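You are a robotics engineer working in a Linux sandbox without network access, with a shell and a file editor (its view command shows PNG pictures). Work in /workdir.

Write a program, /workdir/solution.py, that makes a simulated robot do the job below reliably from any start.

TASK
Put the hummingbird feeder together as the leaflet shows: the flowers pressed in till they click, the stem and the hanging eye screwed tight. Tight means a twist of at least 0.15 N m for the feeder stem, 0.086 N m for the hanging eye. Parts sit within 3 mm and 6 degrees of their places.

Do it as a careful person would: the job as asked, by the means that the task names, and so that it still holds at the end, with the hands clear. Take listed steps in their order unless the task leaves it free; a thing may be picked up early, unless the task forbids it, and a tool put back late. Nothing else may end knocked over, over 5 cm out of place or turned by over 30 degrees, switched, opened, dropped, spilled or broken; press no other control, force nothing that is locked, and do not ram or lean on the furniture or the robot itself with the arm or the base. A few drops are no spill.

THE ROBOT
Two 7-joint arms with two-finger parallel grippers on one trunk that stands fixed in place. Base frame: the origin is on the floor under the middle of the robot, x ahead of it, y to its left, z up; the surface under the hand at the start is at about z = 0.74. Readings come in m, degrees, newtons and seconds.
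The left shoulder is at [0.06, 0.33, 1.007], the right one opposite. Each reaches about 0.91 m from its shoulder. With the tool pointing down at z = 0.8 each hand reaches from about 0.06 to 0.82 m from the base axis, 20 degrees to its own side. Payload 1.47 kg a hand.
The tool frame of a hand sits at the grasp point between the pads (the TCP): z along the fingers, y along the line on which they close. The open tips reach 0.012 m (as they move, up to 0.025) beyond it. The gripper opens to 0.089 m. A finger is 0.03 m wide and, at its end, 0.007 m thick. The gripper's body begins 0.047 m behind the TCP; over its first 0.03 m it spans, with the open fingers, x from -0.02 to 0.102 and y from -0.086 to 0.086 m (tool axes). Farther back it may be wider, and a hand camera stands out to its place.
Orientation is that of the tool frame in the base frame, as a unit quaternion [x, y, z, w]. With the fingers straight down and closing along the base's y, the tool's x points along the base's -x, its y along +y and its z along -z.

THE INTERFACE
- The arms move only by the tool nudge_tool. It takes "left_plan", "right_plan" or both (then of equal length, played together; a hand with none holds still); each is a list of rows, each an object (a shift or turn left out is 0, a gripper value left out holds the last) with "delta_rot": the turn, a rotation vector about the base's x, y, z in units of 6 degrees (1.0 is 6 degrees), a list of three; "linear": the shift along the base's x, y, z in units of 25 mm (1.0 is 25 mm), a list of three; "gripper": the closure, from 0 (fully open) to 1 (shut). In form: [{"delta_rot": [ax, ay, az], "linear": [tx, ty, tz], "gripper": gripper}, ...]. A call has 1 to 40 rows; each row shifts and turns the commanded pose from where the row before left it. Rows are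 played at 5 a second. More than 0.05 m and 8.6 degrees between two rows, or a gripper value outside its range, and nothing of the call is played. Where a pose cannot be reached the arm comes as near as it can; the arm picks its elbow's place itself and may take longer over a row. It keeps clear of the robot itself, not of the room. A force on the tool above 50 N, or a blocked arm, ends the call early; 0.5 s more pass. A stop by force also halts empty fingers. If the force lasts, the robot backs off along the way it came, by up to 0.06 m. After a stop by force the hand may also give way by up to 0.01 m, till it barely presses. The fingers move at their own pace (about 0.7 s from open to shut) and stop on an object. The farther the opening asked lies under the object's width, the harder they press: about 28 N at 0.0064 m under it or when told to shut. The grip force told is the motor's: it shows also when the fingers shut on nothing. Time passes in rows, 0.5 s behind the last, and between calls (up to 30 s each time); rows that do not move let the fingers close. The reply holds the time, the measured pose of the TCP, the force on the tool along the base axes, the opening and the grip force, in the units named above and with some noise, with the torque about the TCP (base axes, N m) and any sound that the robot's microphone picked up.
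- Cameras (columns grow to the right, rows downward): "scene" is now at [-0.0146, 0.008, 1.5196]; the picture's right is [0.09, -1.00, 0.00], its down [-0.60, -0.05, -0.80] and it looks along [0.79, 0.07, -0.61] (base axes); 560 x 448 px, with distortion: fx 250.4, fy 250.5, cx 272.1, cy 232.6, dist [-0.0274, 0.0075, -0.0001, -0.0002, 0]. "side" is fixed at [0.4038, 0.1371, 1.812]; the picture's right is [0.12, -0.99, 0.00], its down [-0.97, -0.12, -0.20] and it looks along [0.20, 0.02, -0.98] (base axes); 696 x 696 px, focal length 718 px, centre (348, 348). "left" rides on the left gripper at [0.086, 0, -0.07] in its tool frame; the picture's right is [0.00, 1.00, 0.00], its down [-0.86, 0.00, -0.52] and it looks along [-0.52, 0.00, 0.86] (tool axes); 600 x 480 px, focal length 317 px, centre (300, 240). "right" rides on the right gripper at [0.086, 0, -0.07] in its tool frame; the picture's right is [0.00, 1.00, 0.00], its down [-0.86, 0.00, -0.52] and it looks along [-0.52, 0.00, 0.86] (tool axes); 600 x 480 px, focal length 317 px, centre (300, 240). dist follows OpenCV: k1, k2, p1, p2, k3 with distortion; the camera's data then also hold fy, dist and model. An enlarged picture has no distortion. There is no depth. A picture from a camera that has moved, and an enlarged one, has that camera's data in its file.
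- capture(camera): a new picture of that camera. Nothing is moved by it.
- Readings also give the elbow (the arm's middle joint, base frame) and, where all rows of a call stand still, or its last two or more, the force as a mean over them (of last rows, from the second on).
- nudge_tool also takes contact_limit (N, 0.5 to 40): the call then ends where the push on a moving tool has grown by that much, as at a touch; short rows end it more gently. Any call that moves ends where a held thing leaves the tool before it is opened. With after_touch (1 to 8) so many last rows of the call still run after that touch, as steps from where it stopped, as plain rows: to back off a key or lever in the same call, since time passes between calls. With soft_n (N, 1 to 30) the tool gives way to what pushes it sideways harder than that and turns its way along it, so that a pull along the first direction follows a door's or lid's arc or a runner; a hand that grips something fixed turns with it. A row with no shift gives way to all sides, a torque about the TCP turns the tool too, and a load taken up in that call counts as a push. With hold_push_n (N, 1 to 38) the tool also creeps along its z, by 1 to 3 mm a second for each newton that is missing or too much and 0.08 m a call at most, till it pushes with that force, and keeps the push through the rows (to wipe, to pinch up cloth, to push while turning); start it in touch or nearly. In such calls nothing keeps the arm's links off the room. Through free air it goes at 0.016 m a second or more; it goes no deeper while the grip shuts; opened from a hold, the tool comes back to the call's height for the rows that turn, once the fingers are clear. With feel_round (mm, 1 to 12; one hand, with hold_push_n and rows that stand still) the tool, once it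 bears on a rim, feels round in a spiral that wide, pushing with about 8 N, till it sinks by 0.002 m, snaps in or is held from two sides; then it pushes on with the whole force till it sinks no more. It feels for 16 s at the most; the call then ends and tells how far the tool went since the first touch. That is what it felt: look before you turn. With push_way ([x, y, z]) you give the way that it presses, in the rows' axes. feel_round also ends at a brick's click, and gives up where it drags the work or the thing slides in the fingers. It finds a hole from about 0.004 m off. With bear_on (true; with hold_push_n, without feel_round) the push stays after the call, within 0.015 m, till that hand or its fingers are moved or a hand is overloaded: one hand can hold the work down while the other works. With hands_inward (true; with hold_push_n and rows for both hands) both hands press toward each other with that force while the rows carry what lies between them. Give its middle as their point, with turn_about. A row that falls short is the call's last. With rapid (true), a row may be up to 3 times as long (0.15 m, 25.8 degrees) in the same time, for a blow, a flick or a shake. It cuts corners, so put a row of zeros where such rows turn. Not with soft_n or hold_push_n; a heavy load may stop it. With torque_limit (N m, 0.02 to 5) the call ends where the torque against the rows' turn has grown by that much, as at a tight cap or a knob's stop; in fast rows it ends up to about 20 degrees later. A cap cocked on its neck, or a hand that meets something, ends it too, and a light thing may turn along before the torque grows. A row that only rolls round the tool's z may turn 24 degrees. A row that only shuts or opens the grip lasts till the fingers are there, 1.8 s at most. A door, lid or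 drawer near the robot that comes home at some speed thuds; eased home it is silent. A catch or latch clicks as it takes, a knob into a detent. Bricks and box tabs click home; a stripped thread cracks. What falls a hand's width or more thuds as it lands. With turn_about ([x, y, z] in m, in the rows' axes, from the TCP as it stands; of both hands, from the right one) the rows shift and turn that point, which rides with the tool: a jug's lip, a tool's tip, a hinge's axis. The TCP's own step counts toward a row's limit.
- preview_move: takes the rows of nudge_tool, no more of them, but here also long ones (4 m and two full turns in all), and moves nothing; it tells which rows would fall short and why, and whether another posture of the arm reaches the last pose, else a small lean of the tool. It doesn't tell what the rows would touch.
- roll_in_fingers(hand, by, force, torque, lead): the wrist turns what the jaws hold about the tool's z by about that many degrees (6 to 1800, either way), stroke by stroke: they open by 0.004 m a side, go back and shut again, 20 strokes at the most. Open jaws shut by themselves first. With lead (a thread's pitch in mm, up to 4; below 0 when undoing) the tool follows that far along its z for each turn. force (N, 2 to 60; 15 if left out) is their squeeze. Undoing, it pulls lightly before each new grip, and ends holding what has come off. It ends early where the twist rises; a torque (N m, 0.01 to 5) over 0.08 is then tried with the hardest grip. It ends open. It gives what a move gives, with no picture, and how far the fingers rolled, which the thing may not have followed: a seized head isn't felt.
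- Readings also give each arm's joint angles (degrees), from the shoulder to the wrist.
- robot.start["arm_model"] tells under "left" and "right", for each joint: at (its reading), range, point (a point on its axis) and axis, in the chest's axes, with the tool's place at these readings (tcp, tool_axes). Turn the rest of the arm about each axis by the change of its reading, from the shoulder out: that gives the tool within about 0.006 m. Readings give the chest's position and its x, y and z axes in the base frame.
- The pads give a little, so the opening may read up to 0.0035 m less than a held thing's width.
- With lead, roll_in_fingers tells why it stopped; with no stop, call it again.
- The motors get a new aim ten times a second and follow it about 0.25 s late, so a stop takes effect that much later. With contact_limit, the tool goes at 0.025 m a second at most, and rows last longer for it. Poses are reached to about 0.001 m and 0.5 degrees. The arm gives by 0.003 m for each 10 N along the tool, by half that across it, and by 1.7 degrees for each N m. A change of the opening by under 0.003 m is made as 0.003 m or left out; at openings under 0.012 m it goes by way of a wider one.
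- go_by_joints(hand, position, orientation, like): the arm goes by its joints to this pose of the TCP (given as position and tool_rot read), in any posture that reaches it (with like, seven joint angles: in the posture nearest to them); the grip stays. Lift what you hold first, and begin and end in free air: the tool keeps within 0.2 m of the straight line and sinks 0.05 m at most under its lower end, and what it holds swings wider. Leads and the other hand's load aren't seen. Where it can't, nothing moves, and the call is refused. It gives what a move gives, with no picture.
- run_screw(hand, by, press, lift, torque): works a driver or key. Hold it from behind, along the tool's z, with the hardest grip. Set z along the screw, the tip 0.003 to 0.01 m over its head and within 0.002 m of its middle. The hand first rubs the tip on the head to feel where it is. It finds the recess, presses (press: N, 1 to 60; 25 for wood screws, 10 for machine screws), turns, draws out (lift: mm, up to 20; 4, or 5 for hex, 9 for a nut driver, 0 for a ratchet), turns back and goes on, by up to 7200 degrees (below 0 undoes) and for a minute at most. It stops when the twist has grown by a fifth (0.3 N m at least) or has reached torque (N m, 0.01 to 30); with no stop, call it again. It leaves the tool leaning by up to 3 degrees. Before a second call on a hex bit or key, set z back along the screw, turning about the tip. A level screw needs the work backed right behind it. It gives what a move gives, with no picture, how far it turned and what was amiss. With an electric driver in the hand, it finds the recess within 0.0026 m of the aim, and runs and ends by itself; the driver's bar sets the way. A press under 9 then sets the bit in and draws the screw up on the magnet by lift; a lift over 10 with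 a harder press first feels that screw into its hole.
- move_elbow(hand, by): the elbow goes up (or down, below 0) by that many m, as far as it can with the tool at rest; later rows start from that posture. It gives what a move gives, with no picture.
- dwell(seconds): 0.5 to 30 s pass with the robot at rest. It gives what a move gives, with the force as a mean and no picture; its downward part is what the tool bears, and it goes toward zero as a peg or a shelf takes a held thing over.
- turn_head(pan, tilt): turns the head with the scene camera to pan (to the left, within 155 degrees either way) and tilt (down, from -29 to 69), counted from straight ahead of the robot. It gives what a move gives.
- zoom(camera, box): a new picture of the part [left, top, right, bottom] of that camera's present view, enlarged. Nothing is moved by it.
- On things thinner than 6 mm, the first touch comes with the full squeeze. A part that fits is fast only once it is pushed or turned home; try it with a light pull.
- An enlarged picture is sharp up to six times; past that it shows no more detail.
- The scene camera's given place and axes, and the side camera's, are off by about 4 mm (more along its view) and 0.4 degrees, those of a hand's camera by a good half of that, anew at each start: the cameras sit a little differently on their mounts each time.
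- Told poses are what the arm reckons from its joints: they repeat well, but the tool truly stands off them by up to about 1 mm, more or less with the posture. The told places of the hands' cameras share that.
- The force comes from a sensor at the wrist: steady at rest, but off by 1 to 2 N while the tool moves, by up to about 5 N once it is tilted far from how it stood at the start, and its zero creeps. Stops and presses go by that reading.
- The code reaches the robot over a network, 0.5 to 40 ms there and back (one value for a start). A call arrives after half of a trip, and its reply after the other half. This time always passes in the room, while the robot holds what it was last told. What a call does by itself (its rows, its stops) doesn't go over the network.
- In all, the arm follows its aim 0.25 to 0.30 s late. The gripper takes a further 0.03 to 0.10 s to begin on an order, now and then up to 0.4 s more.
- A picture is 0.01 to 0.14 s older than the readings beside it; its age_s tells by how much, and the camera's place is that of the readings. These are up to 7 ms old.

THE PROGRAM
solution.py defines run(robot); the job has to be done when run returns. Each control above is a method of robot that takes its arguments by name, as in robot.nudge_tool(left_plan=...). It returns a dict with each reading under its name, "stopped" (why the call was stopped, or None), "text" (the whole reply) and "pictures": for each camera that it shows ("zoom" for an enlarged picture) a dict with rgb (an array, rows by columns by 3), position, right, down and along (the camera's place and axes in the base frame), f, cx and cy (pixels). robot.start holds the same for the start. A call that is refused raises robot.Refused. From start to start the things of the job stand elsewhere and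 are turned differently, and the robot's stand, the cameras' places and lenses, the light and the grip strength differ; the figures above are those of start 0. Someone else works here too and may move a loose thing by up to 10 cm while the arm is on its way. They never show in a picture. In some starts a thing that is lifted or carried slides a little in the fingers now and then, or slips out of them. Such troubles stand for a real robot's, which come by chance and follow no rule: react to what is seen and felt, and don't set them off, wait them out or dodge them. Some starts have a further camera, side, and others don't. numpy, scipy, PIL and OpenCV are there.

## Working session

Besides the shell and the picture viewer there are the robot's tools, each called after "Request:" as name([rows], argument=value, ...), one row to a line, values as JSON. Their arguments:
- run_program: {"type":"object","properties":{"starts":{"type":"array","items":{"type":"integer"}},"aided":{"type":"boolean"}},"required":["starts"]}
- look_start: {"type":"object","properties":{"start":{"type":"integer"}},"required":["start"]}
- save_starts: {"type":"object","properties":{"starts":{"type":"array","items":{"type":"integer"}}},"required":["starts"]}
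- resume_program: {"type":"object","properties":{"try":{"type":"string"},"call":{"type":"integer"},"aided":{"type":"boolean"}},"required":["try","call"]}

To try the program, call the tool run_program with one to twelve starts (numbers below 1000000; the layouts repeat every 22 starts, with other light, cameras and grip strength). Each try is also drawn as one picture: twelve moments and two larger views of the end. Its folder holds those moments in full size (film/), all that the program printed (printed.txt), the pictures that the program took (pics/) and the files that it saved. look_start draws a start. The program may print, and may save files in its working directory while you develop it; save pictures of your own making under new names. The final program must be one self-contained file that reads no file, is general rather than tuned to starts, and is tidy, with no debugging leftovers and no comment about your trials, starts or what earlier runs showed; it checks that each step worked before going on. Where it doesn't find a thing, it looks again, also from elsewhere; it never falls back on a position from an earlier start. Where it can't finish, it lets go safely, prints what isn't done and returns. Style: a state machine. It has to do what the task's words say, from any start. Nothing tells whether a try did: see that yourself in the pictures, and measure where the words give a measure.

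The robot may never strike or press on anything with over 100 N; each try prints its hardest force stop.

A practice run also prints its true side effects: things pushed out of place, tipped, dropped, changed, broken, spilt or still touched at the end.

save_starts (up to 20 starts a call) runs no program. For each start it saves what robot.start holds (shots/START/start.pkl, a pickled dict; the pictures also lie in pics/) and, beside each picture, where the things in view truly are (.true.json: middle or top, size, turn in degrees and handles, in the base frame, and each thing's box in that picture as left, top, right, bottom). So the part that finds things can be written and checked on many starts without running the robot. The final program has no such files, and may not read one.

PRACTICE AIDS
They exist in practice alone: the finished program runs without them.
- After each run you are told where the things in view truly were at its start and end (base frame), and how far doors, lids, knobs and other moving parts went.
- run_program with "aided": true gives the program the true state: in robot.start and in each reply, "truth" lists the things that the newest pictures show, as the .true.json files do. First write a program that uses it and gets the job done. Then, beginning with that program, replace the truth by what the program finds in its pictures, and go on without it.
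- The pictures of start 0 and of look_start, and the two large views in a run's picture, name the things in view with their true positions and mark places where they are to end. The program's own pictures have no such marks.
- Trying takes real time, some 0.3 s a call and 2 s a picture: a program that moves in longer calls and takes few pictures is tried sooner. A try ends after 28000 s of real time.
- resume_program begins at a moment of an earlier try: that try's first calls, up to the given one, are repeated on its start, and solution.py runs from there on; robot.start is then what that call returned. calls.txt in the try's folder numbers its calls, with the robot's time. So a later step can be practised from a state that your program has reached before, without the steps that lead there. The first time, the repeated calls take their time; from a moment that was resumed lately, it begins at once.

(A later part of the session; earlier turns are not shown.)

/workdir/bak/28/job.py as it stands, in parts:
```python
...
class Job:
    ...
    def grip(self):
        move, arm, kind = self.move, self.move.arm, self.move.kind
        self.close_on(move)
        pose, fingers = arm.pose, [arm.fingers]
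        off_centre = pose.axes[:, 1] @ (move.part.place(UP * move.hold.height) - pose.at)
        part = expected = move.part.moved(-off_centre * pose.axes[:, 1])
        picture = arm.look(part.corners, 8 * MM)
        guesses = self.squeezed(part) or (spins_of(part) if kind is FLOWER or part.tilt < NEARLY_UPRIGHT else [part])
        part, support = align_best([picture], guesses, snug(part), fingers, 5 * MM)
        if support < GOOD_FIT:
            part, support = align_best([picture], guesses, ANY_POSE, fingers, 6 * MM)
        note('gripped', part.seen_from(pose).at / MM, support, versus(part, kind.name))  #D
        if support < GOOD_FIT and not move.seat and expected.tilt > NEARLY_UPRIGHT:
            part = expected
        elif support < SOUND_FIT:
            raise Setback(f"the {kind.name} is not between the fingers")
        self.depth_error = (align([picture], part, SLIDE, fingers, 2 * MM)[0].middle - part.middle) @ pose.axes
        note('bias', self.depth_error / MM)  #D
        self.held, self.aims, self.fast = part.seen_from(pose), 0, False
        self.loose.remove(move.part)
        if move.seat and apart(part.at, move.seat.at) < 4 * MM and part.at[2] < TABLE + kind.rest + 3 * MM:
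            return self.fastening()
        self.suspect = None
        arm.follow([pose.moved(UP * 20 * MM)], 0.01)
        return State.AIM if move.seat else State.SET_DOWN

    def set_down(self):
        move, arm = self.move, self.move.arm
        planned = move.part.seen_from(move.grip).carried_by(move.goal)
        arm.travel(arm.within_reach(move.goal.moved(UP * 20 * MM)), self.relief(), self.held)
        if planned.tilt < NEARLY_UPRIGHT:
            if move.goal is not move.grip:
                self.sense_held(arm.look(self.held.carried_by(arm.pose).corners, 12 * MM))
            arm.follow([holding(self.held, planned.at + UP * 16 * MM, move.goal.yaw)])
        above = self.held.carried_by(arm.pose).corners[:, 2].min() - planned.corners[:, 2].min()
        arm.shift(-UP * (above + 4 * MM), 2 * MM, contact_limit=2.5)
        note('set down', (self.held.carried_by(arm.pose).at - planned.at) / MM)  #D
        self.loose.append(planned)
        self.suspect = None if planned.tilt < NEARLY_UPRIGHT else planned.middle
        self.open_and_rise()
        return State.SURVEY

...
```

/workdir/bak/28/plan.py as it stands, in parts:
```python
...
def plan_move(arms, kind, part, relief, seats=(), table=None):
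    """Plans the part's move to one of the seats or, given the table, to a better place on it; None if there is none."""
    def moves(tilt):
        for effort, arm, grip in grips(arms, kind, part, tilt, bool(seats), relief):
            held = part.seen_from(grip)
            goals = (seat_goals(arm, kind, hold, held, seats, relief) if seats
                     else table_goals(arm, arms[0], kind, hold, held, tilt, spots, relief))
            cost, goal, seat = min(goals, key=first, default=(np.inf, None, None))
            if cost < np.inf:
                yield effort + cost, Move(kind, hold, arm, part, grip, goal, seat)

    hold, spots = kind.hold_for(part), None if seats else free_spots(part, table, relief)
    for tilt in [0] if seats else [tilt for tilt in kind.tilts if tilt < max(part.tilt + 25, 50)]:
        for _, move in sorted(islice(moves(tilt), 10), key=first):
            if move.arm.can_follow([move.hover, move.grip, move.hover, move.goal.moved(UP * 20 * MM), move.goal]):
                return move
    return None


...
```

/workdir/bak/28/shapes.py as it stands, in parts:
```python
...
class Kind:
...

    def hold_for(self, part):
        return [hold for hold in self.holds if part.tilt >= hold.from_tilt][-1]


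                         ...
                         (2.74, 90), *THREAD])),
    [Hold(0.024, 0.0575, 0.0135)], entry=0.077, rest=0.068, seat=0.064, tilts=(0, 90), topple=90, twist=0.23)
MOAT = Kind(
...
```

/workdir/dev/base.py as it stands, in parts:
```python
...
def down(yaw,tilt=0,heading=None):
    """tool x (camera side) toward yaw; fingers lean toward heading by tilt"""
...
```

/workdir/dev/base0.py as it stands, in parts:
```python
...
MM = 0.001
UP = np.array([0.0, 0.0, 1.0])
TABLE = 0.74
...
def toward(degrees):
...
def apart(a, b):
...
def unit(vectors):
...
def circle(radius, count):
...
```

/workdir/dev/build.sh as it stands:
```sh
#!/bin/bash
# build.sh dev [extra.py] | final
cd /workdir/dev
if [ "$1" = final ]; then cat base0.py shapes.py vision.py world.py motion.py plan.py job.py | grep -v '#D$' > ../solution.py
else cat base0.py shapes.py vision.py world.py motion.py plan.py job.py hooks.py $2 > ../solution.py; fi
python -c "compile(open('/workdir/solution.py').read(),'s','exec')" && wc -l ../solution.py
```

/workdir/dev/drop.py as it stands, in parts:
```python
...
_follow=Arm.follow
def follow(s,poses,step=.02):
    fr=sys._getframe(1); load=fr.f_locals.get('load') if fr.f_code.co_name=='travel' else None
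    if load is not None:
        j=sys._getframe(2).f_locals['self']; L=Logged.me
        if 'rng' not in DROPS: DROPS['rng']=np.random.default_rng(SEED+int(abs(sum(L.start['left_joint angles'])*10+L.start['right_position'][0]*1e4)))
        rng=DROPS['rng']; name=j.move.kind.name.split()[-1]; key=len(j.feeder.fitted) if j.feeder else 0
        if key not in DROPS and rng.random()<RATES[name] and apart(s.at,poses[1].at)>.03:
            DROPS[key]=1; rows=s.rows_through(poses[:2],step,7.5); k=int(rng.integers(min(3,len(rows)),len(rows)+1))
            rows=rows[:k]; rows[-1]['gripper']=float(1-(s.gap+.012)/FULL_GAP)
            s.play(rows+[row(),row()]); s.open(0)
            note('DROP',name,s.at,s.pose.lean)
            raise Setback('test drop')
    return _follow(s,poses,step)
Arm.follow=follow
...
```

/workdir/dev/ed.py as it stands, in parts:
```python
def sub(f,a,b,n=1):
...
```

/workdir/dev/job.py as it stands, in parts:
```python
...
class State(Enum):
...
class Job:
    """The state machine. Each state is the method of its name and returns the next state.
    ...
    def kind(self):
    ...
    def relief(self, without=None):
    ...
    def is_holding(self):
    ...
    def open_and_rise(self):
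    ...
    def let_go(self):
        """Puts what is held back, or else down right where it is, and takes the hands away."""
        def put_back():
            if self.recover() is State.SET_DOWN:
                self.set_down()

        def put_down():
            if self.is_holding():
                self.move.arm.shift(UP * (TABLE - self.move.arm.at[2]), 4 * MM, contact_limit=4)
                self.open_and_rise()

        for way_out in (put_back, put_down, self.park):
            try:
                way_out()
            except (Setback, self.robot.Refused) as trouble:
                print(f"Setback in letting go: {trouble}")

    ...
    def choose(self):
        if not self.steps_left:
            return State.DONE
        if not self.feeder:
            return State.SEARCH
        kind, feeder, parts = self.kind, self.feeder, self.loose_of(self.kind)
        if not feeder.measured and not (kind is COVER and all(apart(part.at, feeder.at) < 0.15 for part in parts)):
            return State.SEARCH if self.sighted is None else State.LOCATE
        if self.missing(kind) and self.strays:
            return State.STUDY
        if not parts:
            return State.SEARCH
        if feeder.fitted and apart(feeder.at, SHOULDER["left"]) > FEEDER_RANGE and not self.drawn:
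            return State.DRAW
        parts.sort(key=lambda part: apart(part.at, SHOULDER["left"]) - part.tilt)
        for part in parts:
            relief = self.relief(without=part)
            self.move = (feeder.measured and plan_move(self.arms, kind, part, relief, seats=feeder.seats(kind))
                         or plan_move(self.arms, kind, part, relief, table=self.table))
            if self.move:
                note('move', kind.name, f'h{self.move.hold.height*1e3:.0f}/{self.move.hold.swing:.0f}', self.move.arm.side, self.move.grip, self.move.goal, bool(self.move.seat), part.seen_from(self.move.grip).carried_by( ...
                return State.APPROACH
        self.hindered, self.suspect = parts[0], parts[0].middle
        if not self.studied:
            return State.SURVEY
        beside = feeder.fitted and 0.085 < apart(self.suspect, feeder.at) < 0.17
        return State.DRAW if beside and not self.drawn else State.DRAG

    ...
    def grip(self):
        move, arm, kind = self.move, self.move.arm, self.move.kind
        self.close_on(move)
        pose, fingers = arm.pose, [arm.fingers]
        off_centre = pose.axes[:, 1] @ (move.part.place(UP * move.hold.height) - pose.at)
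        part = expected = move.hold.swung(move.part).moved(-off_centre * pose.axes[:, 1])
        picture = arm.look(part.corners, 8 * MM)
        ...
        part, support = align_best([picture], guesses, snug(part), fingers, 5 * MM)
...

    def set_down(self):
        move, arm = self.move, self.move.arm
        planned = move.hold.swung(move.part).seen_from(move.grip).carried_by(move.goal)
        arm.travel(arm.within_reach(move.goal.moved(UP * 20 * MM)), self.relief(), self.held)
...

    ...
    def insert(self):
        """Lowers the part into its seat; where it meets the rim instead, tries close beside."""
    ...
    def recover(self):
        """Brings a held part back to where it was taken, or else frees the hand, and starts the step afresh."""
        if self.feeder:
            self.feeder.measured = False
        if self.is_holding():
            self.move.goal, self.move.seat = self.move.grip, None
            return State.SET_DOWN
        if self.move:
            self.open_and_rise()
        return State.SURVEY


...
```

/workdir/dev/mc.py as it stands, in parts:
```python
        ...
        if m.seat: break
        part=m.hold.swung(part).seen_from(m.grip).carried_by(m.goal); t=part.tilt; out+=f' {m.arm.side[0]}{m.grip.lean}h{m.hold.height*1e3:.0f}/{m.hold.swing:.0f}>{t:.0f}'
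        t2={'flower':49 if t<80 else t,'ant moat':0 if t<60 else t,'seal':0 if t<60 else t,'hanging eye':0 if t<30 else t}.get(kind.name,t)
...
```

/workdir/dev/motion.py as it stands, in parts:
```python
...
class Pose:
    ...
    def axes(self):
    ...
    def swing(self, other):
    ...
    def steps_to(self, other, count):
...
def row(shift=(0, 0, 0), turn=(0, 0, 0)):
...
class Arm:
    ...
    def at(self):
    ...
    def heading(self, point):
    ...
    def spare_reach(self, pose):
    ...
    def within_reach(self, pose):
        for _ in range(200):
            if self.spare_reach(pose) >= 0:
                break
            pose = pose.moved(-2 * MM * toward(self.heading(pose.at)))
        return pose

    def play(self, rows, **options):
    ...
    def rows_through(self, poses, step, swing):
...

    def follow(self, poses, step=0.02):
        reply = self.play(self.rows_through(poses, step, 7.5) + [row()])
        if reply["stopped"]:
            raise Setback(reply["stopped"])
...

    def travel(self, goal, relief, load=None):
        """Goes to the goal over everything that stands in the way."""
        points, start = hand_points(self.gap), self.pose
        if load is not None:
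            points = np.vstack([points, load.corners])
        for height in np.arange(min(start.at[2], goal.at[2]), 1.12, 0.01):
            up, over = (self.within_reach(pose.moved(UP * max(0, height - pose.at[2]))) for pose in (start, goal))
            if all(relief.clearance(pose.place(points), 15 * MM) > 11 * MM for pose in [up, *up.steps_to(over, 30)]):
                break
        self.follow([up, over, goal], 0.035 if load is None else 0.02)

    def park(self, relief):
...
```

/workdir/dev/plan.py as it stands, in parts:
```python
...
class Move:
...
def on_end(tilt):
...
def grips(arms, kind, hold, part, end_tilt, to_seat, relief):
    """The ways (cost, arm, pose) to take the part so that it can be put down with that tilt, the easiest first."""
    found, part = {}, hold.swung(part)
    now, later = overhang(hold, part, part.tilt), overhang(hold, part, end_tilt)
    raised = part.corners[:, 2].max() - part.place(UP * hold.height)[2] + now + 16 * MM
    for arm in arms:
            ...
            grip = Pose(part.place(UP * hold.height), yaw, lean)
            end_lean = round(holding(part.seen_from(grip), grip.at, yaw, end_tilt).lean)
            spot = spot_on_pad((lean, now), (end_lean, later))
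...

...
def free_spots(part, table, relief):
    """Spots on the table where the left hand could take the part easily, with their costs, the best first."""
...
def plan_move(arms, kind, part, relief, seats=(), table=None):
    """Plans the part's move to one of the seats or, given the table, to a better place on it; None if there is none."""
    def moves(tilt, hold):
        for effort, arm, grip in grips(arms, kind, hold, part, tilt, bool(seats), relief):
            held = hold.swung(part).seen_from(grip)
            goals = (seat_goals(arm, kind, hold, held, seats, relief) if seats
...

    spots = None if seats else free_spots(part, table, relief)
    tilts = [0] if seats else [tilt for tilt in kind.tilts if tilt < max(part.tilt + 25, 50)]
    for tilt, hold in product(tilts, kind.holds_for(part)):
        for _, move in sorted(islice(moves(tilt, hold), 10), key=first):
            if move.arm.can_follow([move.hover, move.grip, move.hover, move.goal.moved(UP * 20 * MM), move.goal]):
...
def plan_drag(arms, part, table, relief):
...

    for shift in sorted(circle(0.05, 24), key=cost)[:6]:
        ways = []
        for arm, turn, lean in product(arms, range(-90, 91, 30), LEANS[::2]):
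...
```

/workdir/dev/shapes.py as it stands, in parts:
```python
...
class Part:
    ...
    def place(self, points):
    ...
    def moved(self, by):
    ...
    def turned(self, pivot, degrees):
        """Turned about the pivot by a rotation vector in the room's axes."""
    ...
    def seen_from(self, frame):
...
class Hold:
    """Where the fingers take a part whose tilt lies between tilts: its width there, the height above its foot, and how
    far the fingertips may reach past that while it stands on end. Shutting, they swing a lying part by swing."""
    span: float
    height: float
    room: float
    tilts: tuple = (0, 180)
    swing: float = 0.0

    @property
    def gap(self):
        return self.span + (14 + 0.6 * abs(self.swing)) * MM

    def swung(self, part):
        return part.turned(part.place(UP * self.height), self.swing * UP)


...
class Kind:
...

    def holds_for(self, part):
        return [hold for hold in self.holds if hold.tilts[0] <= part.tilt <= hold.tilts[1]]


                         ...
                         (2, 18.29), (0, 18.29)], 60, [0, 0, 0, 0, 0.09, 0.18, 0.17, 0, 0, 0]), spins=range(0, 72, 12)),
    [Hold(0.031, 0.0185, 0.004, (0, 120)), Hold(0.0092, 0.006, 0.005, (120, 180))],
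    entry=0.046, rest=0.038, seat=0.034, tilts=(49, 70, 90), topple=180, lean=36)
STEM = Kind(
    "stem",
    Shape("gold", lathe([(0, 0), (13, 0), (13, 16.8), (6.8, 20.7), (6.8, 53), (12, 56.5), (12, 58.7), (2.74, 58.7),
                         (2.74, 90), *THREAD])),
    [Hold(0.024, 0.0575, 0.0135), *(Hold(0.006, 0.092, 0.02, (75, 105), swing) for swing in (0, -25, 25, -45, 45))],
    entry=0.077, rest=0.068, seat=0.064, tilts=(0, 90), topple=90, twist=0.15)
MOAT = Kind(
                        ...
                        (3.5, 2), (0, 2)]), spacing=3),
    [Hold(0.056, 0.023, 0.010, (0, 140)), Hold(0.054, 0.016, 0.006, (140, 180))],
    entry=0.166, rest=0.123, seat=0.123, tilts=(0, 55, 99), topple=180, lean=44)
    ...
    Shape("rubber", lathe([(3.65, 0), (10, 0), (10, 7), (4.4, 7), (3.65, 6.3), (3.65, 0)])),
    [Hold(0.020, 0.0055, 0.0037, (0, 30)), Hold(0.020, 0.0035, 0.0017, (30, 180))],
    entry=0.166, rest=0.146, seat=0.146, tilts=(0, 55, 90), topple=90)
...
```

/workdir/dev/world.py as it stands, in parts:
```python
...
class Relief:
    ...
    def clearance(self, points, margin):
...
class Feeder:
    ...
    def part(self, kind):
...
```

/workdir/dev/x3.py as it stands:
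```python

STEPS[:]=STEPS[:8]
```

```bash
cd /workdir; cat dev/ed.py; python - <<'E'
import sys; sys.path.insert(0,'dev')
from ed import sub
sub('shapes.py','''    """Where the fingers take a part whose tilt lies between tilts: its width there, the height above its foot, and how
    far the fingertips may reach past that while it stands on end. Shutting, they swing a lying part by swing."""
    span: float
    height: float
    room: float
    tilts: tuple = (0, 180)
    swing: float = 0.0

    @property
    def gap(self):
        return self.span + (14 + 0.6 * abs(self.swing)) * MM

    def swung(self, part):
        return part.turned(part.place(UP * self.height), self.swing * UP)
''','''    """Where the fingers take a part that tilts by up to most_tilt: its width there, the height above its foot, and how
    far the fingertips may reach past that while it stands on end."""
    span: float
    height: float
    room: float
    most_tilt: float = 180

    @property
    def gap(self):
        return self.span + 14 * MM
''')
sub('shapes.py','''    def holds_for(self, part):
        return [hold for hold in self.holds if hold.tilts[0] <= part.tilt <= hold.tilts[1]]
''','''    def hold_for(self, part):
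        return next(hold for hold in self.holds if part.tilt <= hold.most_tilt)
''')
sub('shapes.py','[Hold(0.031, 0.0185, 0.004, (0, 120)), Hold(0.0092, 0.006, 0.005, (120, 180))]','[Hold(0.031, 0.0185, 0.004, 120), Hold(0.0092, 0.006, 0.005)]')
sub('shapes.py','''    [Hold(0.024, 0.0575, 0.0135), *(Hold(0.006, 0.092, 0.02, (75, 105), swing) for swing in (0, -25, 25, -45, 45))],
    entry''','''    [Hold(0.024, 0.0575, 0.0135)], entry''')
sub('shapes.py','[Hold(0.056, 0.023, 0.010, (0, 140)), Hold(0.054, 0.016, 0.006, (140, 180))]','[Hold(0.056, 0.023, 0.010, 140), Hold(0.054, 0.016, 0.006)]')
sub('shapes.py','[Hold(0.020, 0.0055, 0.0037, (0, 30)), Hold(0.020, 0.0035, 0.0017, (30, 180))]','[Hold(0.020, 0.0055, 0.0037, 30), Hold(0.020, 0.0035, 0.0017)]')
sub('plan.py','    found, part = {}, hold.swung(part)\n','    found = {}\n')
sub('plan.py','    def moves(tilt, hold):','    def moves(tilt):')
sub('plan.py','held = hold.swung(part).seen_from(grip)','held = part.seen_from(grip)')
sub('plan.py','''    spots = None if seats else free_spots(part, table, relief)
    tilts = [0] if seats else [tilt for tilt in kind.tilts if tilt < max(part.tilt + 25, 50)]
    for tilt, hold in product(tilts, kind.holds_for(part)):
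        for _, move in sorted(islice(moves(tilt, hold), 10), key=first):''','''    hold, spots = kind.hold_for(part), None if seats else free_spots(part, table, relief)
    for tilt in [0] if seats else [tilt for tilt in kind.tilts if tilt < max(part.tilt + 25, 50)]:
        for _, move in sorted(islice(moves(tilt), 10), key=first):''')
sub('job.py',"f'h{self.move.hold.height*1e3:.0f}/{self.move.hold.swing:.0f}', ","")
sub('job.py','move.hold.swung(move.part).moved(','move.part.moved(')
sub('job.py','move.hold.swung(move.part).seen_from(move.grip)','move.part.seen_from(move.grip)')
sub('mc.py','m.hold.swung(part).seen_from','part.seen_from')
sub('mc.py','h{m.hold.height*1e3:.0f}/{m.hold.swing:.0f}','')
E
grep -n "swung\|\.swing\b" dev/shapes.py dev/plan.py dev/job.py dev/motion.py; python dev/pn.py 029_start45 328 420 200 | head -20
```

```text
def sub(f,a,b,n=1):
    p='/workdir/dev/'+f; s=open(p).read(); assert s.count(a)==n,(f,a,s.count(a)); open(p,'w').write(s.replace(a,b))
dev/job.py:163:                swung = [was.turned(pivot, angle * pose.axes[:, 1]) for angle in range(-40, 41, 10)]
dev/job.py:164:                part, support = max((part, support), align_best([picture], swung, ANY_POSE, fingers), key=second)
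dev/job.py:191:        if np.linalg.norm(arm.at - pose.at) < 15 * MM and arm.pose.swing(pose) < 20:
dev/motion.py:160:            count = int(np.ceil(max(np.linalg.norm(goal.at - last.at) / step, last.swing(goal) / swing) - 0.01))
DRAG n=328 | drag left <[0.8358 0.0694 0.7900] y-19 l32> [-0.043 0.025 0.000] | touch [-0.18 0.37 1.69] [-1.60 0.90 5.90] | dragged [-42.98 26.17 -22.11] [-0.30 0.10 1.90]
STUDY n=337 | study [0.7993 0.1293 0.7507] 0.732 ([0.8374 0.0693 0.7506] 89.5 105.8 vs[4.5 -1.1 2.6 tilt 89/90])
DRAG n=342 | drag left <[0.8334 0.0775 0.7902] y-18 l32> [-0.035 0.035 0.000] | touch [-0.21 -0.60 1.54] [0.10 0.20 5.50] | dragged [-37.61 35.60 -6.86] [-1.80 -0.40 2.10]
STUDY n=351 | study [0.7973 0.1433 0.7511] 0.801 ([0.8213 0.0988 0.7508] 90.0 111.1 vs[4.8 -2.6 2.8 tilt 90/90])
DRAW n=356 | draw [-0.035 0.020 0.000] | gap 0.029 [27.60] [-0.40 0.20 0.50] | feeder [0.6151 0.1853 0.7400] 6.4 vs[-1.9 0.3 -0.0]
STUDY n=373 | study [0.8029 0.1464 0.7508] 0.761 ([0.8211 0.0990 0.7511] 90.1 111.1 vs[4.6 -2.4 3.1 tilt 90/90])
CHOOSE n=378 | move stem left <[0.7953 0.1658 0.7678] y-69 l40> <[0.6631 0.4167 0.8116] y97 l-50> False 0.000
APPROACH n=381 | look [0.83 0.11 -0.00] 0.824 vs[5.4 -2.3 3.1 tilt 90/90]
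GRIP n=384 | gap 0.024 [27.50] [-1.20 0.70 0.60] | gripped [42.89 0.01 60.01] 0.770 vs[4.6 -2.3 2.3 tilt 89/90] | bias [-0.54 0.01 0.66]
SET_DOWN n=394 | held [0.10 -0.44 -0.11] 0.724 | held is vs[-0.3 -1.3 -0.8 tilt 1/1] | set down [0.27 -0.92 -0.66]
CHOOSE n=404 | move stem left <[0.6659 0.4011 0.8089] y7 l0> <[0.6151 0.1853 0.8729] y75 l0> True 0.000
APPROACH n=405 | look [-0.28 -0.68 -0.00] 0.792 vs[-0.4 0.5 -0.0]
GRIP n=408 | gap 0.024 [27.70] [-0.80 -0.20 0.20] | gripped [-0.32 0.66 69.10] 0.752 vs[-0.8 -0.3 -0.1 tilt 1/0] | bias [-0.030 0.001 0.034]
AIM n=415 | held [-1.02 -0.61 -0.00] 0.760 | held is vs[-0.6 -0.9 -0.1] | target [0.81 -0.47 0.00] 0.909
INSERT n=417 | down [0.000 0.000 0.000] -0.302 [-1.00 -0.20 0.10] True None
```

```bash
cd /workdir; python - <<'E'
import sys; sys.path.insert(0,'dev')
from ed import sub
sub('motion.py','''        for _ in range(200):
            if self.spare_reach(pose) >= 0:
                break
            pose = pose.moved(-2 * MM * toward(self.heading(pose.at)))
        return pose
''','''        for _ in range(20):
            spare = self.spare_reach(pose)
            if spare >= 0:
                break
            pose = pose.moved((spare - MM) * toward(self.heading(pose.at)))
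        return pose
''')
sub('motion.py','''    def follow(self, poses, step=0.02):
        reply = self.play(self.rows_through(poses, step, 7.5) + [row()])
''','''    def follow(self, poses, step=0.02, **options):
        reply = self.play(self.rows_through(poses, step, 7.5) + [row()], **options)
''')
sub('motion.py','''        """Goes to the goal over everything that stands in the way."""''','''        """Goes to the goal over everything that stands in the way; with a load, it feels its way down."""''')
sub('motion.py','''            up, over = (self.within_reach(pose.moved(UP * max(0, height - pose.at[2]))) for pose in (start, goal))
            if all(relief.clearance(pose.place(points), 15 * MM) > 11 * MM for pose in [up, *up.steps_to(over, 30)]):
                break
        self.follow([up, over, goal], 0.035 if load is None else 0.02)
''','''            up, over = (pose.moved(UP * max(0, height - pose.at[2])) for pose in (start, goal))
            way = [self.within_reach(pose) for pose in [up, *up.steps_to(over, 30)]]
            if all(relief.clearance(pose.place(points), 15 * MM) > 11 * MM for pose in way):
                break
        if load is None:
            self.follow([*way[::10], goal], 0.035)
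        else:
            self.follow(way[::10])
            self.follow([goal], 5 * MM, contact_limit=7)
''')
sub('job.py','''        """Puts what is held back, or else down right where it is, and takes the hands away."""
        def put_back():
            if self.recover() is State.SET_DOWN:
                self.set_down()

        def put_down():
            if self.is_holding():
                self.move.arm.shift(UP * (TABLE - self.move.arm.at[2]), 4 * MM, contact_limit=4)
                self.open_and_rise()

        for way_out in (put_back, put_down, self.park):
''','''        """Puts down what is held and takes the hands away."""
        def put_down():
            if self.recover() is State.SET_DOWN:
                self.set_down()

        for way_out in (put_down, put_down, self.park):
''')
sub('job.py','''        """Brings a held part back to where it was taken, or else frees the hand, and starts the step afresh."""
        if self.feeder:
            self.feeder.measured = False
        if self.is_holding():
            self.move.goal, self.move.seat = self.move.grip, None
            return State.SET_DOWN
        if self.move:
            self.open_and_rise()
''','''        """Brings a held part back to where it was taken or, if that fails, puts it down right there; starts afresh."""
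        move = self.move
        if self.feeder:
            self.feeder.measured = False
        if self.is_holding():
            if move.goal is not move.grip:
                move.goal, move.seat = move.grip, None
                return State.SET_DOWN
            move.arm.shift(UP * (TABLE - move.arm.at[2]), 4 * MM, contact_limit=4)
        if move:
            self.open_and_rise()
''')
sub('plan.py','''    for shift in sorted(circle(0.05, 24), key=cost)[:6]:
''','''    rolls = part.shape is STEM.shape and not on_end(part.tilt)
    shifts = [shift for shift in circle(0.05, 24) if not rolls or abs(unit(shift) @ part.axes[:, 2]) > 0.8]
    for shift in sorted(shifts, key=cost)[:6]:
''')
sub('drop.py','def follow(s,poses,step=.02):','def follow(s,poses,step=.02,**o):')
sub('drop.py','    if load is not None:','    if load is not None and not o:')
sub('drop.py','apart(s.at,poses[1].at)','apart(s.at,poses[-1].at)')
sub('drop.py','s.rows_through(poses[:2],step,7.5)','s.rows_through(poses,step,7.5)')
sub('drop.py','return _follow(s,poses,step)','return _follow(s,poses,step,**o)')
E
python dev/resume.py 029_start45 263 dev/x3.py
```

```text
1746 ../solution.py
log call 263 348.9 ['262 348.9 s nudge_tool']
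```

Request:
resume_program(try="029_start45", call=262, aided=true)

```text
start 45: the program ran to its end; ended at 422 s after 37 calls; force stops 0; side effects: none; picture: runs/033_start45/film.png
truly, at the start (base frame, m): feeder basin middle [0.651, 0.167, 0.778], turned -84.0 degrees; feeder cover middle [0.633, 0.433, 0.755], turned -81.0 degrees; ant moat middle [0.756, -0.095, 0.753], turned -93.0 degrees; moat seal middle [0.745, -0.177, 0.744], turned -88.0 degrees; feeder flower middle [0.603, 0.018, 0.757], turned -87.0 degrees; feeder flower middle [0.606, -0.046, 0.757], turned -87.0 degrees; feeder flower middle [0.609, -0.11, 0.757], turned -87.0 degrees; feeder flower middle [0.667, 0.021, 0.757], turned -87.0 degrees; feeder flower middle [0.67, -0.043, 0.757], turned -87.0 degrees; feeder flower middle [0.673, -0.107, 0.757], turned -87.0 degrees; feeder stem middle [0.795, -0.016, 0.791], turned -99.0 degrees; hanging eye middle [0.856, -0.172, 0.764], turned -86.0 degrees; flower block middle [0.638, -0.044, 0.749], turned -87.0 degrees
truly, at the end (base frame, m): feeder basin middle [0.652, 0.166, 0.778], turned -84.0 degrees; feeder cover middle [0.651, 0.166, 0.789], turned -107.0 degrees; ant moat middle [0.756, -0.095, 0.753], turned -93.0 degrees; moat seal middle [0.745, -0.177, 0.744], turned -88.0 degrees; feeder flower middle [0.705, 0.179, 0.785], turned -11.0 degrees; feeder flower middle [0.612, 0.207, 0.785], turned -6.0 degrees; feeder flower middle [0.689, 0.125, 0.785], turned -127.0 degrees; feeder flower middle [0.596, 0.153, 0.785], turned 26.0 degrees; feeder flower middle [0.634, 0.112, 0.785], turned 104.0 degrees; feeder flower middle [0.667, 0.219, 0.785], turned -17.0 degrees; feeder stem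 middle [0.791, 0.117, 0.752], turned -164.0 degrees; hanging eye middle [0.856, -0.172, 0.764], turned -86.0 degrees; feeder leaflet middle [0.97, 0.123, 0.873], turned -95.0 degrees; flower block middle [0.638, -0.044, 0.749], turned -87.0 degrees
```

```bash
cd /workdir; cut -c1-260 runs/033_start45/printed.txt | head -70
```

```text
SURVEY n=2 t=350
     stock 0 1.000 ([0.8379 0.0323 0.7520] [0.8715 -0.1761 0.7520])
CHOOSE n=5 t=354
STUDY n=5 t=354
     study [0.8379 0.0323 0.7520] 0.844 ([0.8392 -0.0035 0.7505] 89.9 96.0 vs[2.6 -0.4 2.5 tilt 90/90])
CHOOSE n=9 t=362
DRAG n=9 t=362
     drag left <[0.8332 0.0067 0.7896] y-23 l40> [-0.025 0.043 0.000]
     touch [0.28 0.42 1.72] [-1.10 0.60 5.80]
     dragged [-27.52 43.72 -3.58] [-2.00 0.20 0.30]
SURVEY n=15 t=379
     stock 0 1.000 ([0.8146 0.0778 0.7506] [0.8199 0.0720 0.7520] [0.8714 -0.1760 0.7520])
CHOOSE n=18 t=384
STUDY n=18 t=384
     study [0.8146 0.0778 0.7506] 0.819 ([0.8245 0.0371 0.7509] 90.0 100.5 vs[3.6 -0.7 2.9 tilt 90/90])
CHOOSE n=23 t=393
DRAG n=23 t=393
     drag left <[0.8221 0.0459 0.7904] y-20 l32> [-0.035 0.035 0.000]
     touch [-0.18 -0.02 1.43] [-1.60 0.70 5.80]
     dragged [-37.88 35.28 -4.97] [-2.10 -0.10 2.00]
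SURVEY n=29 t=409
     stock 0 1.000 ([0.7887 0.1120 0.7509] [0.7990 0.0932 0.7520] [0.8715 -0.1761 0.7520] [0.7314 0.1467 0.7980])
CHOOSE n=32 t=414
STUDY n=32 t=414
     study [0.7887 0.1120 0.7509] 0.768 ([0.8044 0.0683 0.7513] 90.2 106.3 vs[4.0 -1.3 3.3 tilt 90/90])
CHOOSE n=37 t=422
DRAW n=37 t=422
Traceback (most recent call last):
  File "solution.py", line 1694, in run
    try: experiment(r)
         ~~~~~~~~~~^^^
  File "solution.py", line 1744, in experiment
    def experiment(r): restored(r,BLOB).run()
                       ~~~~~~~~~~~~~~~~~~~~^^
  File "solution.py", line 1152, in run
    state, states = getattr(self, state.name.lower())(), states + 1
                    ~~~~~~~~~~~~~~~~~~~~~~~~~~~~~~~~~^^
  File "solution.py", line 1412, in draw
    part, avoid, self.drawn = self.feeder.part(kind), self.hindered and self.hindered.middle, True
                              ~~~~~~~~~~~~~~~~^^^^^^
  File "solution.py", line 566, in part
    return next(part for part in self.parts if part.shape is kind.shape)
StopIteration

                                                                                                                                                                                                                                                                    
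```

```bash
cd /workdir; cat > dev/x3.py <<'E'

_cf=Job.count_fitted
def cf(j,seat):
    _cf(j,seat); raise SystemExit
Job.count_fitted=cf
E
sed -i 's/^SEED=2/SEED=3/' dev/drop.py; dev/build.sh dev drop.py; mkdir -p bak/34; cp dev/{base0,shapes,vision,world,motion,plan,job,hooks}.py bak/34/
```

```text
1770 ../solution.py
```

Request:
run_program(starts=[44,45,46,47,48,49,50,51,52,53], aided=true)

```text
start 44: the program ran to its end; ended at 1326 s after 801 calls; force stops 0; side effects: none; picture: runs/034_start44/film.png
truly, at the start (base frame, m): feeder basin middle [0.663, 0.133, 0.778], turned -88.0 degrees; feeder cover middle [0.654, 0.436, 0.755], turned -80.0 degrees; ant moat middle [0.813, -0.096, 0.753], turned -86.0 degrees; moat seal middle [0.705, -0.142, 0.744], turned -108.0 degrees; feeder flower middle [0.565, -0.013, 0.757], turned -83.0 degrees; feeder flower middle [0.573, -0.077, 0.757], turned -83.0 degrees; feeder flower middle [0.58, -0.14, 0.757], turned -83.0 degrees; feeder flower middle [0.629, -0.006, 0.757], turned -83.0 degrees; feeder flower middle [0.636, -0.069, 0.757], turned -83.0 degrees; feeder flower middle [0.644, -0.133, 0.757], turned -83.0 degrees; feeder stem middle [0.804, 0.016, 0.791], turned -55.0 degrees; hanging eye middle [0.814, -0.166, 0.764], turned -123.0 degrees; flower block middle [0.605, -0.073, 0.749], turned -83.0 degrees
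truly, at the end (base frame, m): feeder basin middle [0.667, 0.131, 0.778], turned -147.0 degrees; feeder cover middle [0.666, 0.132, 0.789], turned -168.0 degrees; ant moat middle [0.625, 0.084, 0.806], turned -113.0 degrees; moat seal middle [0.705, -0.142, 0.744], turned -108.0 degrees; feeder flower middle [0.704, 0.09, 0.785], turned 33.0 degrees; feeder flower middle [0.683, 0.185, 0.785], turned -119.0 degrees; feeder flower middle [0.612, 0.12, 0.785], turned -156.0 degrees; feeder flower middle [0.629, 0.173, 0.785], turned -13.0 degrees; feeder flower middle [0.649, 0.078, 0.785], turned -129.0 degrees; feeder flower middle [0.721, 0.144, 0.785], turned 132.0 degrees; feeder stem middle [0.667, 0.131, 0.855], turned -33.0 degrees; hanging eye middle [0.814, -0.166, 0.764], turned -123.0 degrees

start 45: the program ran to its end; ended at 993 s after 626 calls; force stops 0; side effects: none; picture: runs/034_start45/film.png
truly, at the start (base frame, m): feeder basin middle [0.651, 0.167, 0.778], turned -84.0 degrees; feeder cover middle [0.633, 0.433, 0.755], turned -81.0 degrees; ant moat middle [0.756, -0.095, 0.753], turned -93.0 degrees; moat seal middle [0.745, -0.177, 0.744], turned -88.0 degrees; feeder flower middle [0.603, 0.018, 0.757], turned -87.0 degrees; feeder flower middle [0.606, -0.046, 0.757], turned -87.0 degrees; feeder flower middle [0.609, -0.11, 0.757], turned -87.0 degrees; feeder flower middle [0.667, 0.021, 0.757], turned -87.0 degrees; feeder flower middle [0.67, -0.043, 0.757], turned -87.0 degrees; feeder flower middle [0.673, -0.107, 0.757], turned -87.0 degrees; feeder stem middle [0.795, -0.016, 0.791], turned -99.0 degrees; hanging eye middle [0.856, -0.172, 0.764], turned -86.0 degrees; flower block middle [0.638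, -0.044, 0.749], turned -87.0 degrees
truly, at the end (base frame, m): feeder basin middle [0.517, 0.628, 0.778], turned -77.0 degrees; feeder cover middle [0.517, 0.628, 0.789], turned -108.0 degrees; ant moat middle [0.756, -0.095, 0.753], turned -93.0 degrees; moat seal middle [0.745, -0.177, 0.744], turned -88.0 degrees; feeder flower middle [0.572, 0.639, 0.785], turned -13.0 degrees; feeder flower middle [0.48, 0.669, 0.785], turned -68.0 degrees; feeder flower middle [0.554, 0.586, 0.785], turned -129.0 degrees; feeder flower middle [0.462, 0.616, 0.785], turned 24.0 degrees; feeder flower middle [0.5, 0.538, 0.79], turned -15.0 degrees; feeder flower middle [0.499, 0.574, 0.785], turned -12.0 degrees; feeder stem middle [0.795, -0.016, 0.791], turned -99.0 degrees; hanging eye middle [0.856, -0.172, 0.764], turned -86.0 degrees

start 46: the program ran to its end; ended at 1357 s after 947 calls; force stops 0; side effects: none; picture: runs/034_start46/film.png
truly, at the start (base frame, m): feeder basin middle [0.719, 0.16, 0.778], turned -96.0 degrees; feeder cover middle [0.726, 0.426, 0.755], turned -71.0 degrees; ant moat middle [0.808, -0.087, 0.753], turned -73.0 degrees; moat seal middle [0.755, -0.183, 0.744], turned -94.0 degrees; feeder flower middle [0.597, -0.061, 0.757], turned -79.0 degrees; feeder flower middle [0.61, -0.124, 0.757], turned -79.0 degrees; feeder flower middle [0.622, -0.187, 0.757], turned -79.0 degrees; feeder flower middle [0.66, -0.049, 0.757], turned -79.0 degrees; feeder flower middle [0.672, -0.112, 0.757], turned -79.0 degrees; feeder flower middle [0.685, -0.174, 0.757], turned -79.0 degrees; feeder stem middle [0.79, -0.015, 0.791], turned -99.0 degrees; hanging eye middle [0.809, -0.216, 0.764], turned -60.0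 degrees; flower block middle [0.641, -0.118, 0.749], turned -79.0 degrees
truly, at the end (base frame, m): feeder basin middle [0.63, 0.289, 0.778], turned 148.0 degrees; feeder cover middle [0.63, 0.29, 0.789], turned -131.0 degrees; ant moat middle [0.63, 0.289, 0.876], turned -98.0 degrees; moat seal middle [0.63, 0.289, 0.89], turned 127.0 degrees; feeder flower middle [0.648, 0.237, 0.785], turned 172.0 degrees; feeder flower middle [0.593, 0.247, 0.785], turned -154.0 degrees; feeder flower middle [0.575, 0.3, 0.785], turned 175.0 degrees; feeder flower middle [0.666, 0.332, 0.785], turned -176.0 degrees; feeder flower middle [0.611, 0.343, 0.785], turned -143.0 degrees; feeder flower middle [0.685, 0.28, 0.785], turned 135.0 degrees; feeder stem middle [0.63, 0.289, 0.855], turned -111.0 degrees; hanging eye middle [0.63, 0.289, 0.918], turned 22.0 degrees

start 47: the program ran to its end; ended at 1107 s after 752 calls; force stops 0; side effects: none; picture: runs/034_start47/film.png
truly, at the start (base frame, m): feeder basin middle [0.7, 0.166, 0.778], turned -82.0 degrees; feeder cover middle [0.643, 0.418, 0.755], turned -79.0 degrees; ant moat middle [0.782, -0.103, 0.753], turned -119.0 degrees; moat seal middle [0.762, -0.171, 0.744], turned -114.0 degrees; feeder flower middle [0.604, 0.019, 0.757], turned -94.0 degrees; feeder flower middle [0.6, -0.044, 0.757], turned -94.0 degrees; feeder flower middle [0.596, -0.108, 0.757], turned -94.0 degrees; feeder flower middle [0.668, 0.015, 0.757], turned -94.0 degrees; feeder flower middle [0.664, -0.048, 0.757], turned -94.0 degrees; feeder flower middle [0.66, -0.112, 0.757], turned -94.0 degrees; feeder stem middle [0.78, 0.005, 0.791], turned -97.0 degrees; hanging eye middle [0.764, -0.238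, 0.764], turned -69.0 degrees; flower block middle [0.632, -0.046, 0.749], turned -94.0 degrees
truly, at the end (base frame, m):

start 48: the program ran to its end; ended at 1084 s after 774 calls; force stops 0; side effects: none; picture: runs/034_start48/film.png
truly, at the start (base frame, m): feeder basin middle [0.7, 0.157, 0.778], turned -88.0 degrees; feeder cover middle [0.669, 0.437, 0.755], turned -75.0 degrees; ant moat middle [0.758, -0.058, 0.753], turned -73.0 degrees; moat seal middle [0.739, -0.199, 0.744], turned -98.0 degrees; feeder flower middle [0.592, -0.027, 0.757], turned -89.0 degrees; feeder flower middle [0.594, -0.091, 0.757], turned -89.0 degrees; feeder flower middle [0.595, -0.155, 0.757], turned -89.0 degrees; feeder flower middle [0.656, -0.026, 0.757], turned -89.0 degrees; feeder flower middle [0.658, -0.09, 0.757], turned -89.0 degrees; feeder flower middle [0.659, -0.154, 0.757], turned -89.0 degrees; feeder stem middle [0.77, 0.019, 0.791], turned -61.0 degrees; hanging eye middle [0.796, -0.15, 0.764], turned -77.0 degrees; flower block middle [0.626, -0.09, 0.749], turned -89.0 degrees
truly, at the end (base frame, m): feeder basin middle [0.662, 0.195, 0.778], turned -180.0 degrees; feeder cover middle [0.662, 0.195, 0.789], turned 132.0 degrees; ant moat middle [0.662, 0.194, 0.876], turned -144.0 degrees; moat seal middle [0.663, 0.195, 0.89], turned -167.0 degrees; feeder flower middle [0.644, 0.142, 0.785], turned -144.0 degrees; feeder flower middle [0.679, 0.248, 0.785], turned -138.0 degrees; feeder flower middle [0.699, 0.153, 0.785], turned -70.0 degrees; feeder flower middle [0.624, 0.237, 0.785], turned 119.0 degrees; feeder flower middle [0.717, 0.206, 0.785], turned -62.0 degrees; feeder flower middle [0.607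, 0.184, 0.785], turned -174.0 degrees; feeder stem middle [0.662, 0.195, 0.855], turned -50.0 degrees; hanging eye middle [0.662, 0.195, 0.918], turned -19.0 degrees

start 49: the program ran to its end; ended at 1610 s after 1074 calls; force stops 0; side effects: none; picture: runs/034_start49/film.png
truly, at the start (base frame, m): feeder basin middle [0.721, 0.145, 0.778], turned -97.0 degrees; feeder cover middle [0.663, 0.421, 0.755], turned -123.0 degrees; ant moat middle [0.819, -0.018, 0.753], turned -59.0 degrees; moat seal middle [0.736, -0.105, 0.744], turned -120.0 degrees; feeder flower middle [0.606, -0.025, 0.757], turned -99.0 degrees; feeder flower middle [0.596, -0.088, 0.757], turned -99.0 degrees; feeder flower middle [0.587, -0.152, 0.757], turned -99.0 degrees; feeder flower middle [0.669, -0.035, 0.757], turned -99.0 degrees; feeder flower middle [0.66, -0.098, 0.757], turned -99.0 degrees; feeder flower middle [0.65, -0.161, 0.757], turned -99.0 degrees; feeder stem middle [0.883, 0.075, 0.791], turned -103.0 degrees; hanging eye middle [0.715, -0.227, 0.764], turned -121.0 degrees; flower block middle [0.628, -0.093, 0.749], turned -99.0 degrees
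truly, at the end (base frame, m): feeder basin middle [0.663, 0.268, 0.778], turned -114.0 degrees; feeder cover middle [0.662, 0.268, 0.789], turned -174.0 degrees; ant moat middle [0.663, 0.268, 0.876], turned -51.0 degrees; moat seal middle [0.663, 0.268, 0.89], turned -130.0 degrees; feeder flower middle [0.685, 0.319, 0.785], turned -100.0 degrees; feeder flower middle [0.718, 0.273, 0.785], turned -75.0 degrees; feeder flower middle [0.629, 0.313, 0.785], turned -86.0 degrees; feeder flower middle [0.695, 0.222, 0.785], turned -91.0 degrees; feeder flower middle [0.639, 0.217, 0.785], turned -116.0 degrees; feeder flower middle [0.606, 0.262, 0.785], turned -65.0 degrees; feeder stem middle [0.663, 0.268, 0.855], turned -27.0 degrees; hanging eye middle [0.663, 0.268, 0.918], turned 67.0 degrees

start 50: the program ran to its end; ended at 822 s after 482 calls; force stops 0; side effects: hf flower on the floor; picture: runs/034_start50/film.png
truly, at the start (base frame, m): feeder basin middle [0.665, 0.165, 0.778], turned -84.0 degrees; feeder cover middle [0.736, 0.403, 0.755], turned -94.0 degrees; ant moat middle [0.767, -0.103, 0.753], turned -90.0 degrees; moat seal middle [0.655, -0.216, 0.744], turned -97.0 degrees; feeder flower middle [0.588, 0.015, 0.757], turned -98.0 degrees; feeder flower middle [0.58, -0.048, 0.757], turned -98.0 degrees; feeder flower middle [0.571, -0.111, 0.757], turned -98.0 degrees; feeder flower middle [0.652, 0.007, 0.757], turned -98.0 degrees; feeder flower middle [0.643, -0.057, 0.757], turned -98.0 degrees; feeder flower middle [0.634, -0.12, 0.757], turned -98.0 degrees; feeder stem middle [0.82, -0.004, 0.791], turned -89.0 degrees; hanging eye middle [0.763, -0.238, 0.764], turned -116.0 degrees; flower block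 middle [0.611, -0.052, 0.749], turned -98.0 degrees
truly, at the end (base frame, m): feeder basin middle [0.665, 0.166, 0.778], turned -84.0 degrees; feeder cover middle [0.665, 0.165, 0.789], turned 171.0 degrees; ant moat middle [0.767, -0.103, 0.753], turned -90.0 degrees; moat seal middle [0.655, -0.216, 0.744], turned -97.0 degrees; feeder flower middle [0.721, 0.156, 0.785], turned -111.0 degrees; feeder flower middle [0.61, 0.174, 0.785], turned -153.0 degrees; feeder flower middle [0.435, 0.159, 0.011], turned 83.0 degrees; feeder flower middle [0.7, 0.209, 0.785], turned -140.0 degrees; feeder flower middle [0.63, 0.121, 0.785], turned -129.0 degrees; feeder flower middle [0.685, 0.113, 0.785], turned -94.0 degrees; feeder stem middle [0.82, -0.004, 0.791], turned -89.0 degrees; hanging eye middle [0.763, -0.238, 0.764], turned -116.0 degrees

start 51: the program ran to its end; ended at 1385 s after 908 calls; force stops 0; side effects: none; picture: runs/034_start51/film.png
truly, at the start (base frame, m): feeder basin middle [0.689, 0.142, 0.778], turned -80.0 degrees; feeder cover middle [0.765, 0.401, 0.755], turned -113.0 degrees; ant moat middle [0.804, -0.074, 0.753], turned -65.0 degrees; moat seal middle [0.739, -0.148, 0.744], turned -61.0 degrees; feeder flower middle [0.606, -0.035, 0.757], turned -116.0 degrees; feeder flower middle [0.577, -0.092, 0.757], turned -116.0 degrees; feeder flower middle [0.549, -0.15, 0.757], turned -116.0 degrees; feeder flower middle [0.663, -0.064, 0.757], turned -116.0 degrees; feeder flower middle [0.634, -0.121, 0.757], turned -116.0 degrees; feeder flower middle [0.606, -0.178, 0.757], turned -116.0 degrees; feeder stem middle [0.865, 0.067, 0.791], turned -111.0 degrees; hanging eye middle [0.897,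 -0.142, 0.764], turned -107.0 degrees; flower block middle [0.606, -0.107, 0.749], turned -116.0 degrees
truly, at the end (base frame, m): feeder basin middle [0.637, 0.169, 0.778], turned -143.0 degrees; feeder cover middle [0.636, 0.169, 0.789], turned 79.0 degrees; ant moat middle [0.636, 0.169, 0.876], turned -44.0 degrees; moat seal middle [0.637, 0.169, 0.89], turned -32.0 degrees; feeder flower middle [0.647, 0.224, 0.785], turned -160.0 degrees; feeder flower middle [0.678, 0.132, 0.785], turned 147.0 degrees; feeder flower middle [0.583, 0.151, 0.785], turned 63.0 degrees; feeder flower middle [0.594, 0.206, 0.785], turned -56.0 degrees; feeder flower middle [0.689, 0.187, 0.785], turned -88.0 degrees; feeder flower middle [0.625, 0.114, 0.785], turned -137.0 degrees; feeder stem middle [0.637, 0.169, 0.855], turned -97.0 degrees; hanging eye middle [0.8, -0.054, 0.748], turned -162.0 degrees; flower block middle [0.606, -0.106, 0.749], turned -117.0 degrees

start 52: the program ran to its end; ended at 480 s after 307 calls; force stops 0; side effects: none; picture: runs/034_start52/film.png
truly, at the start (base frame, m): feeder basin middle [0.662, 0.152, 0.778], turned -102.0 degrees; feeder cover middle [0.685, 0.409, 0.755], turned -104.0 degrees; ant moat middle [0.758, -0.085, 0.753], turned -124.0 degrees; moat seal middle [0.743, -0.176, 0.744], turned -111.0 degrees; feeder flower middle [0.605, -0.022, 0.757], turned -99.0 degrees; feeder flower middle [0.594, -0.085, 0.757], turned -99.0 degrees; feeder flower middle [0.584, -0.148, 0.757], turned -99.0 degrees; feeder flower middle [0.668, -0.032, 0.757], turned -99.0 degrees; feeder flower middle [0.658, -0.096, 0.757], turned -99.0 degrees; feeder flower middle [0.647, -0.159, 0.757],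 turned -99.0 degrees; feeder stem middle [0.82, 0.087, 0.791], turned -112.0 degrees; hanging eye middle [0.833, -0.167, 0.764], turned -57.0 degrees; flower block middle [0.626, -0.09, 0.749], turned -99.0 degrees
truly, at the end (base frame, m): feeder basin middle [0.662, 0.152, 0.778], turned -102.0 degrees; feeder cover middle [0.662, 0.152, 0.789], turned -128.0 degrees; ant moat middle [0.758, -0.085, 0.753], turned -124.0 degrees; moat seal middle [0.743, -0.176, 0.744], turned -111.0 degrees; feeder flower middle [0.717, 0.144, 0.785], turned -23.0 degrees; feeder flower middle [0.606, 0.16, 0.785], turned -64.0 degrees; feeder flower middle [0.627, 0.108, 0.785], turned -152.0 degrees; feeder flower middle [0.868, 0.055, 0.749], turned -114.0 degrees; feeder flower middle [0.641, 0.204, 0.785], turned -151.0 degrees; feeder flower middle [0.682, 0.1, 0.785], turned -95.0 degrees; feeder stem middle [0.82, 0.087, 0.791], turned -112.0 degrees; hanging eye middle [0.833, -0.167, 0.764], turned -57.0 degrees

start 53: the program ran to its end; ended at 894 s after 620 calls; force stops 0; side effects: none; picture: runs/034_start53/film.png
truly, at the start (base frame, m): feeder basin middle [0.7, 0.149, 0.778], turned -88.0 degrees; feeder cover middle [0.765, 0.385, 0.755], turned -89.0 degrees; ant moat middle [0.834, -0.111, 0.753], turned -74.0 degrees; moat seal middle [0.654, -0.222, 0.744], turned -93.0 degrees; feeder flower middle [0.618, -0.001, 0.757], turned -112.0 degrees; feeder flower middle [0.595, -0.06, 0.757], turned -112.0 degrees; feeder flower middle [0.571, -0.12, 0.757], turned -112.0 degrees; feeder flower middle [0.678, -0.025, 0.757], turned -112.0 degrees; feeder flower middle [0.654, -0.084, 0.757], turned -112.0 degrees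; feeder flower middle [0.63, -0.144, 0.757], turned -112.0 degrees; feeder stem middle [0.792, 0.016, 0.791], turned -65.0 degrees; hanging eye middle [0.783, -0.233, 0.764], turned -107.0 degrees; flower block middle [0.624, -0.072, 0.749], turned -112.0 degrees
truly, at the end (base frame, m): feeder basin middle [0.638, 0.146, 0.778], turned -123.0 degrees; feeder cover middle [0.638, 0.146, 0.789], turned -146.0 degrees; ant moat middle [0.639, 0.146, 0.876], turned -34.0 degrees; moat seal middle [0.638, 0.147, 0.89], turned 123.0 degrees; feeder flower middle [0.591, 0.115, 0.785], turned 175.0 degrees; feeder flower middle [0.688, 0.122, 0.785], turned 174.0 degrees; feeder flower middle [0.587, 0.171, 0.785], turned -125.0 degrees; feeder flower middle [0.684, 0.178, 0.785], turned -145.0 degrees; feeder flower middle [0.633, 0.202, 0.785], turned 39.0 degrees; feeder flower middle [0.642, 0.09, 0.785], turned -128.0 degrees; feeder stem middle [0.638, 0.146, 0.855], turned -8.0 degrees; hanging eye middle [0.638, 0.146, 0.918], turned 61.0 degrees
```

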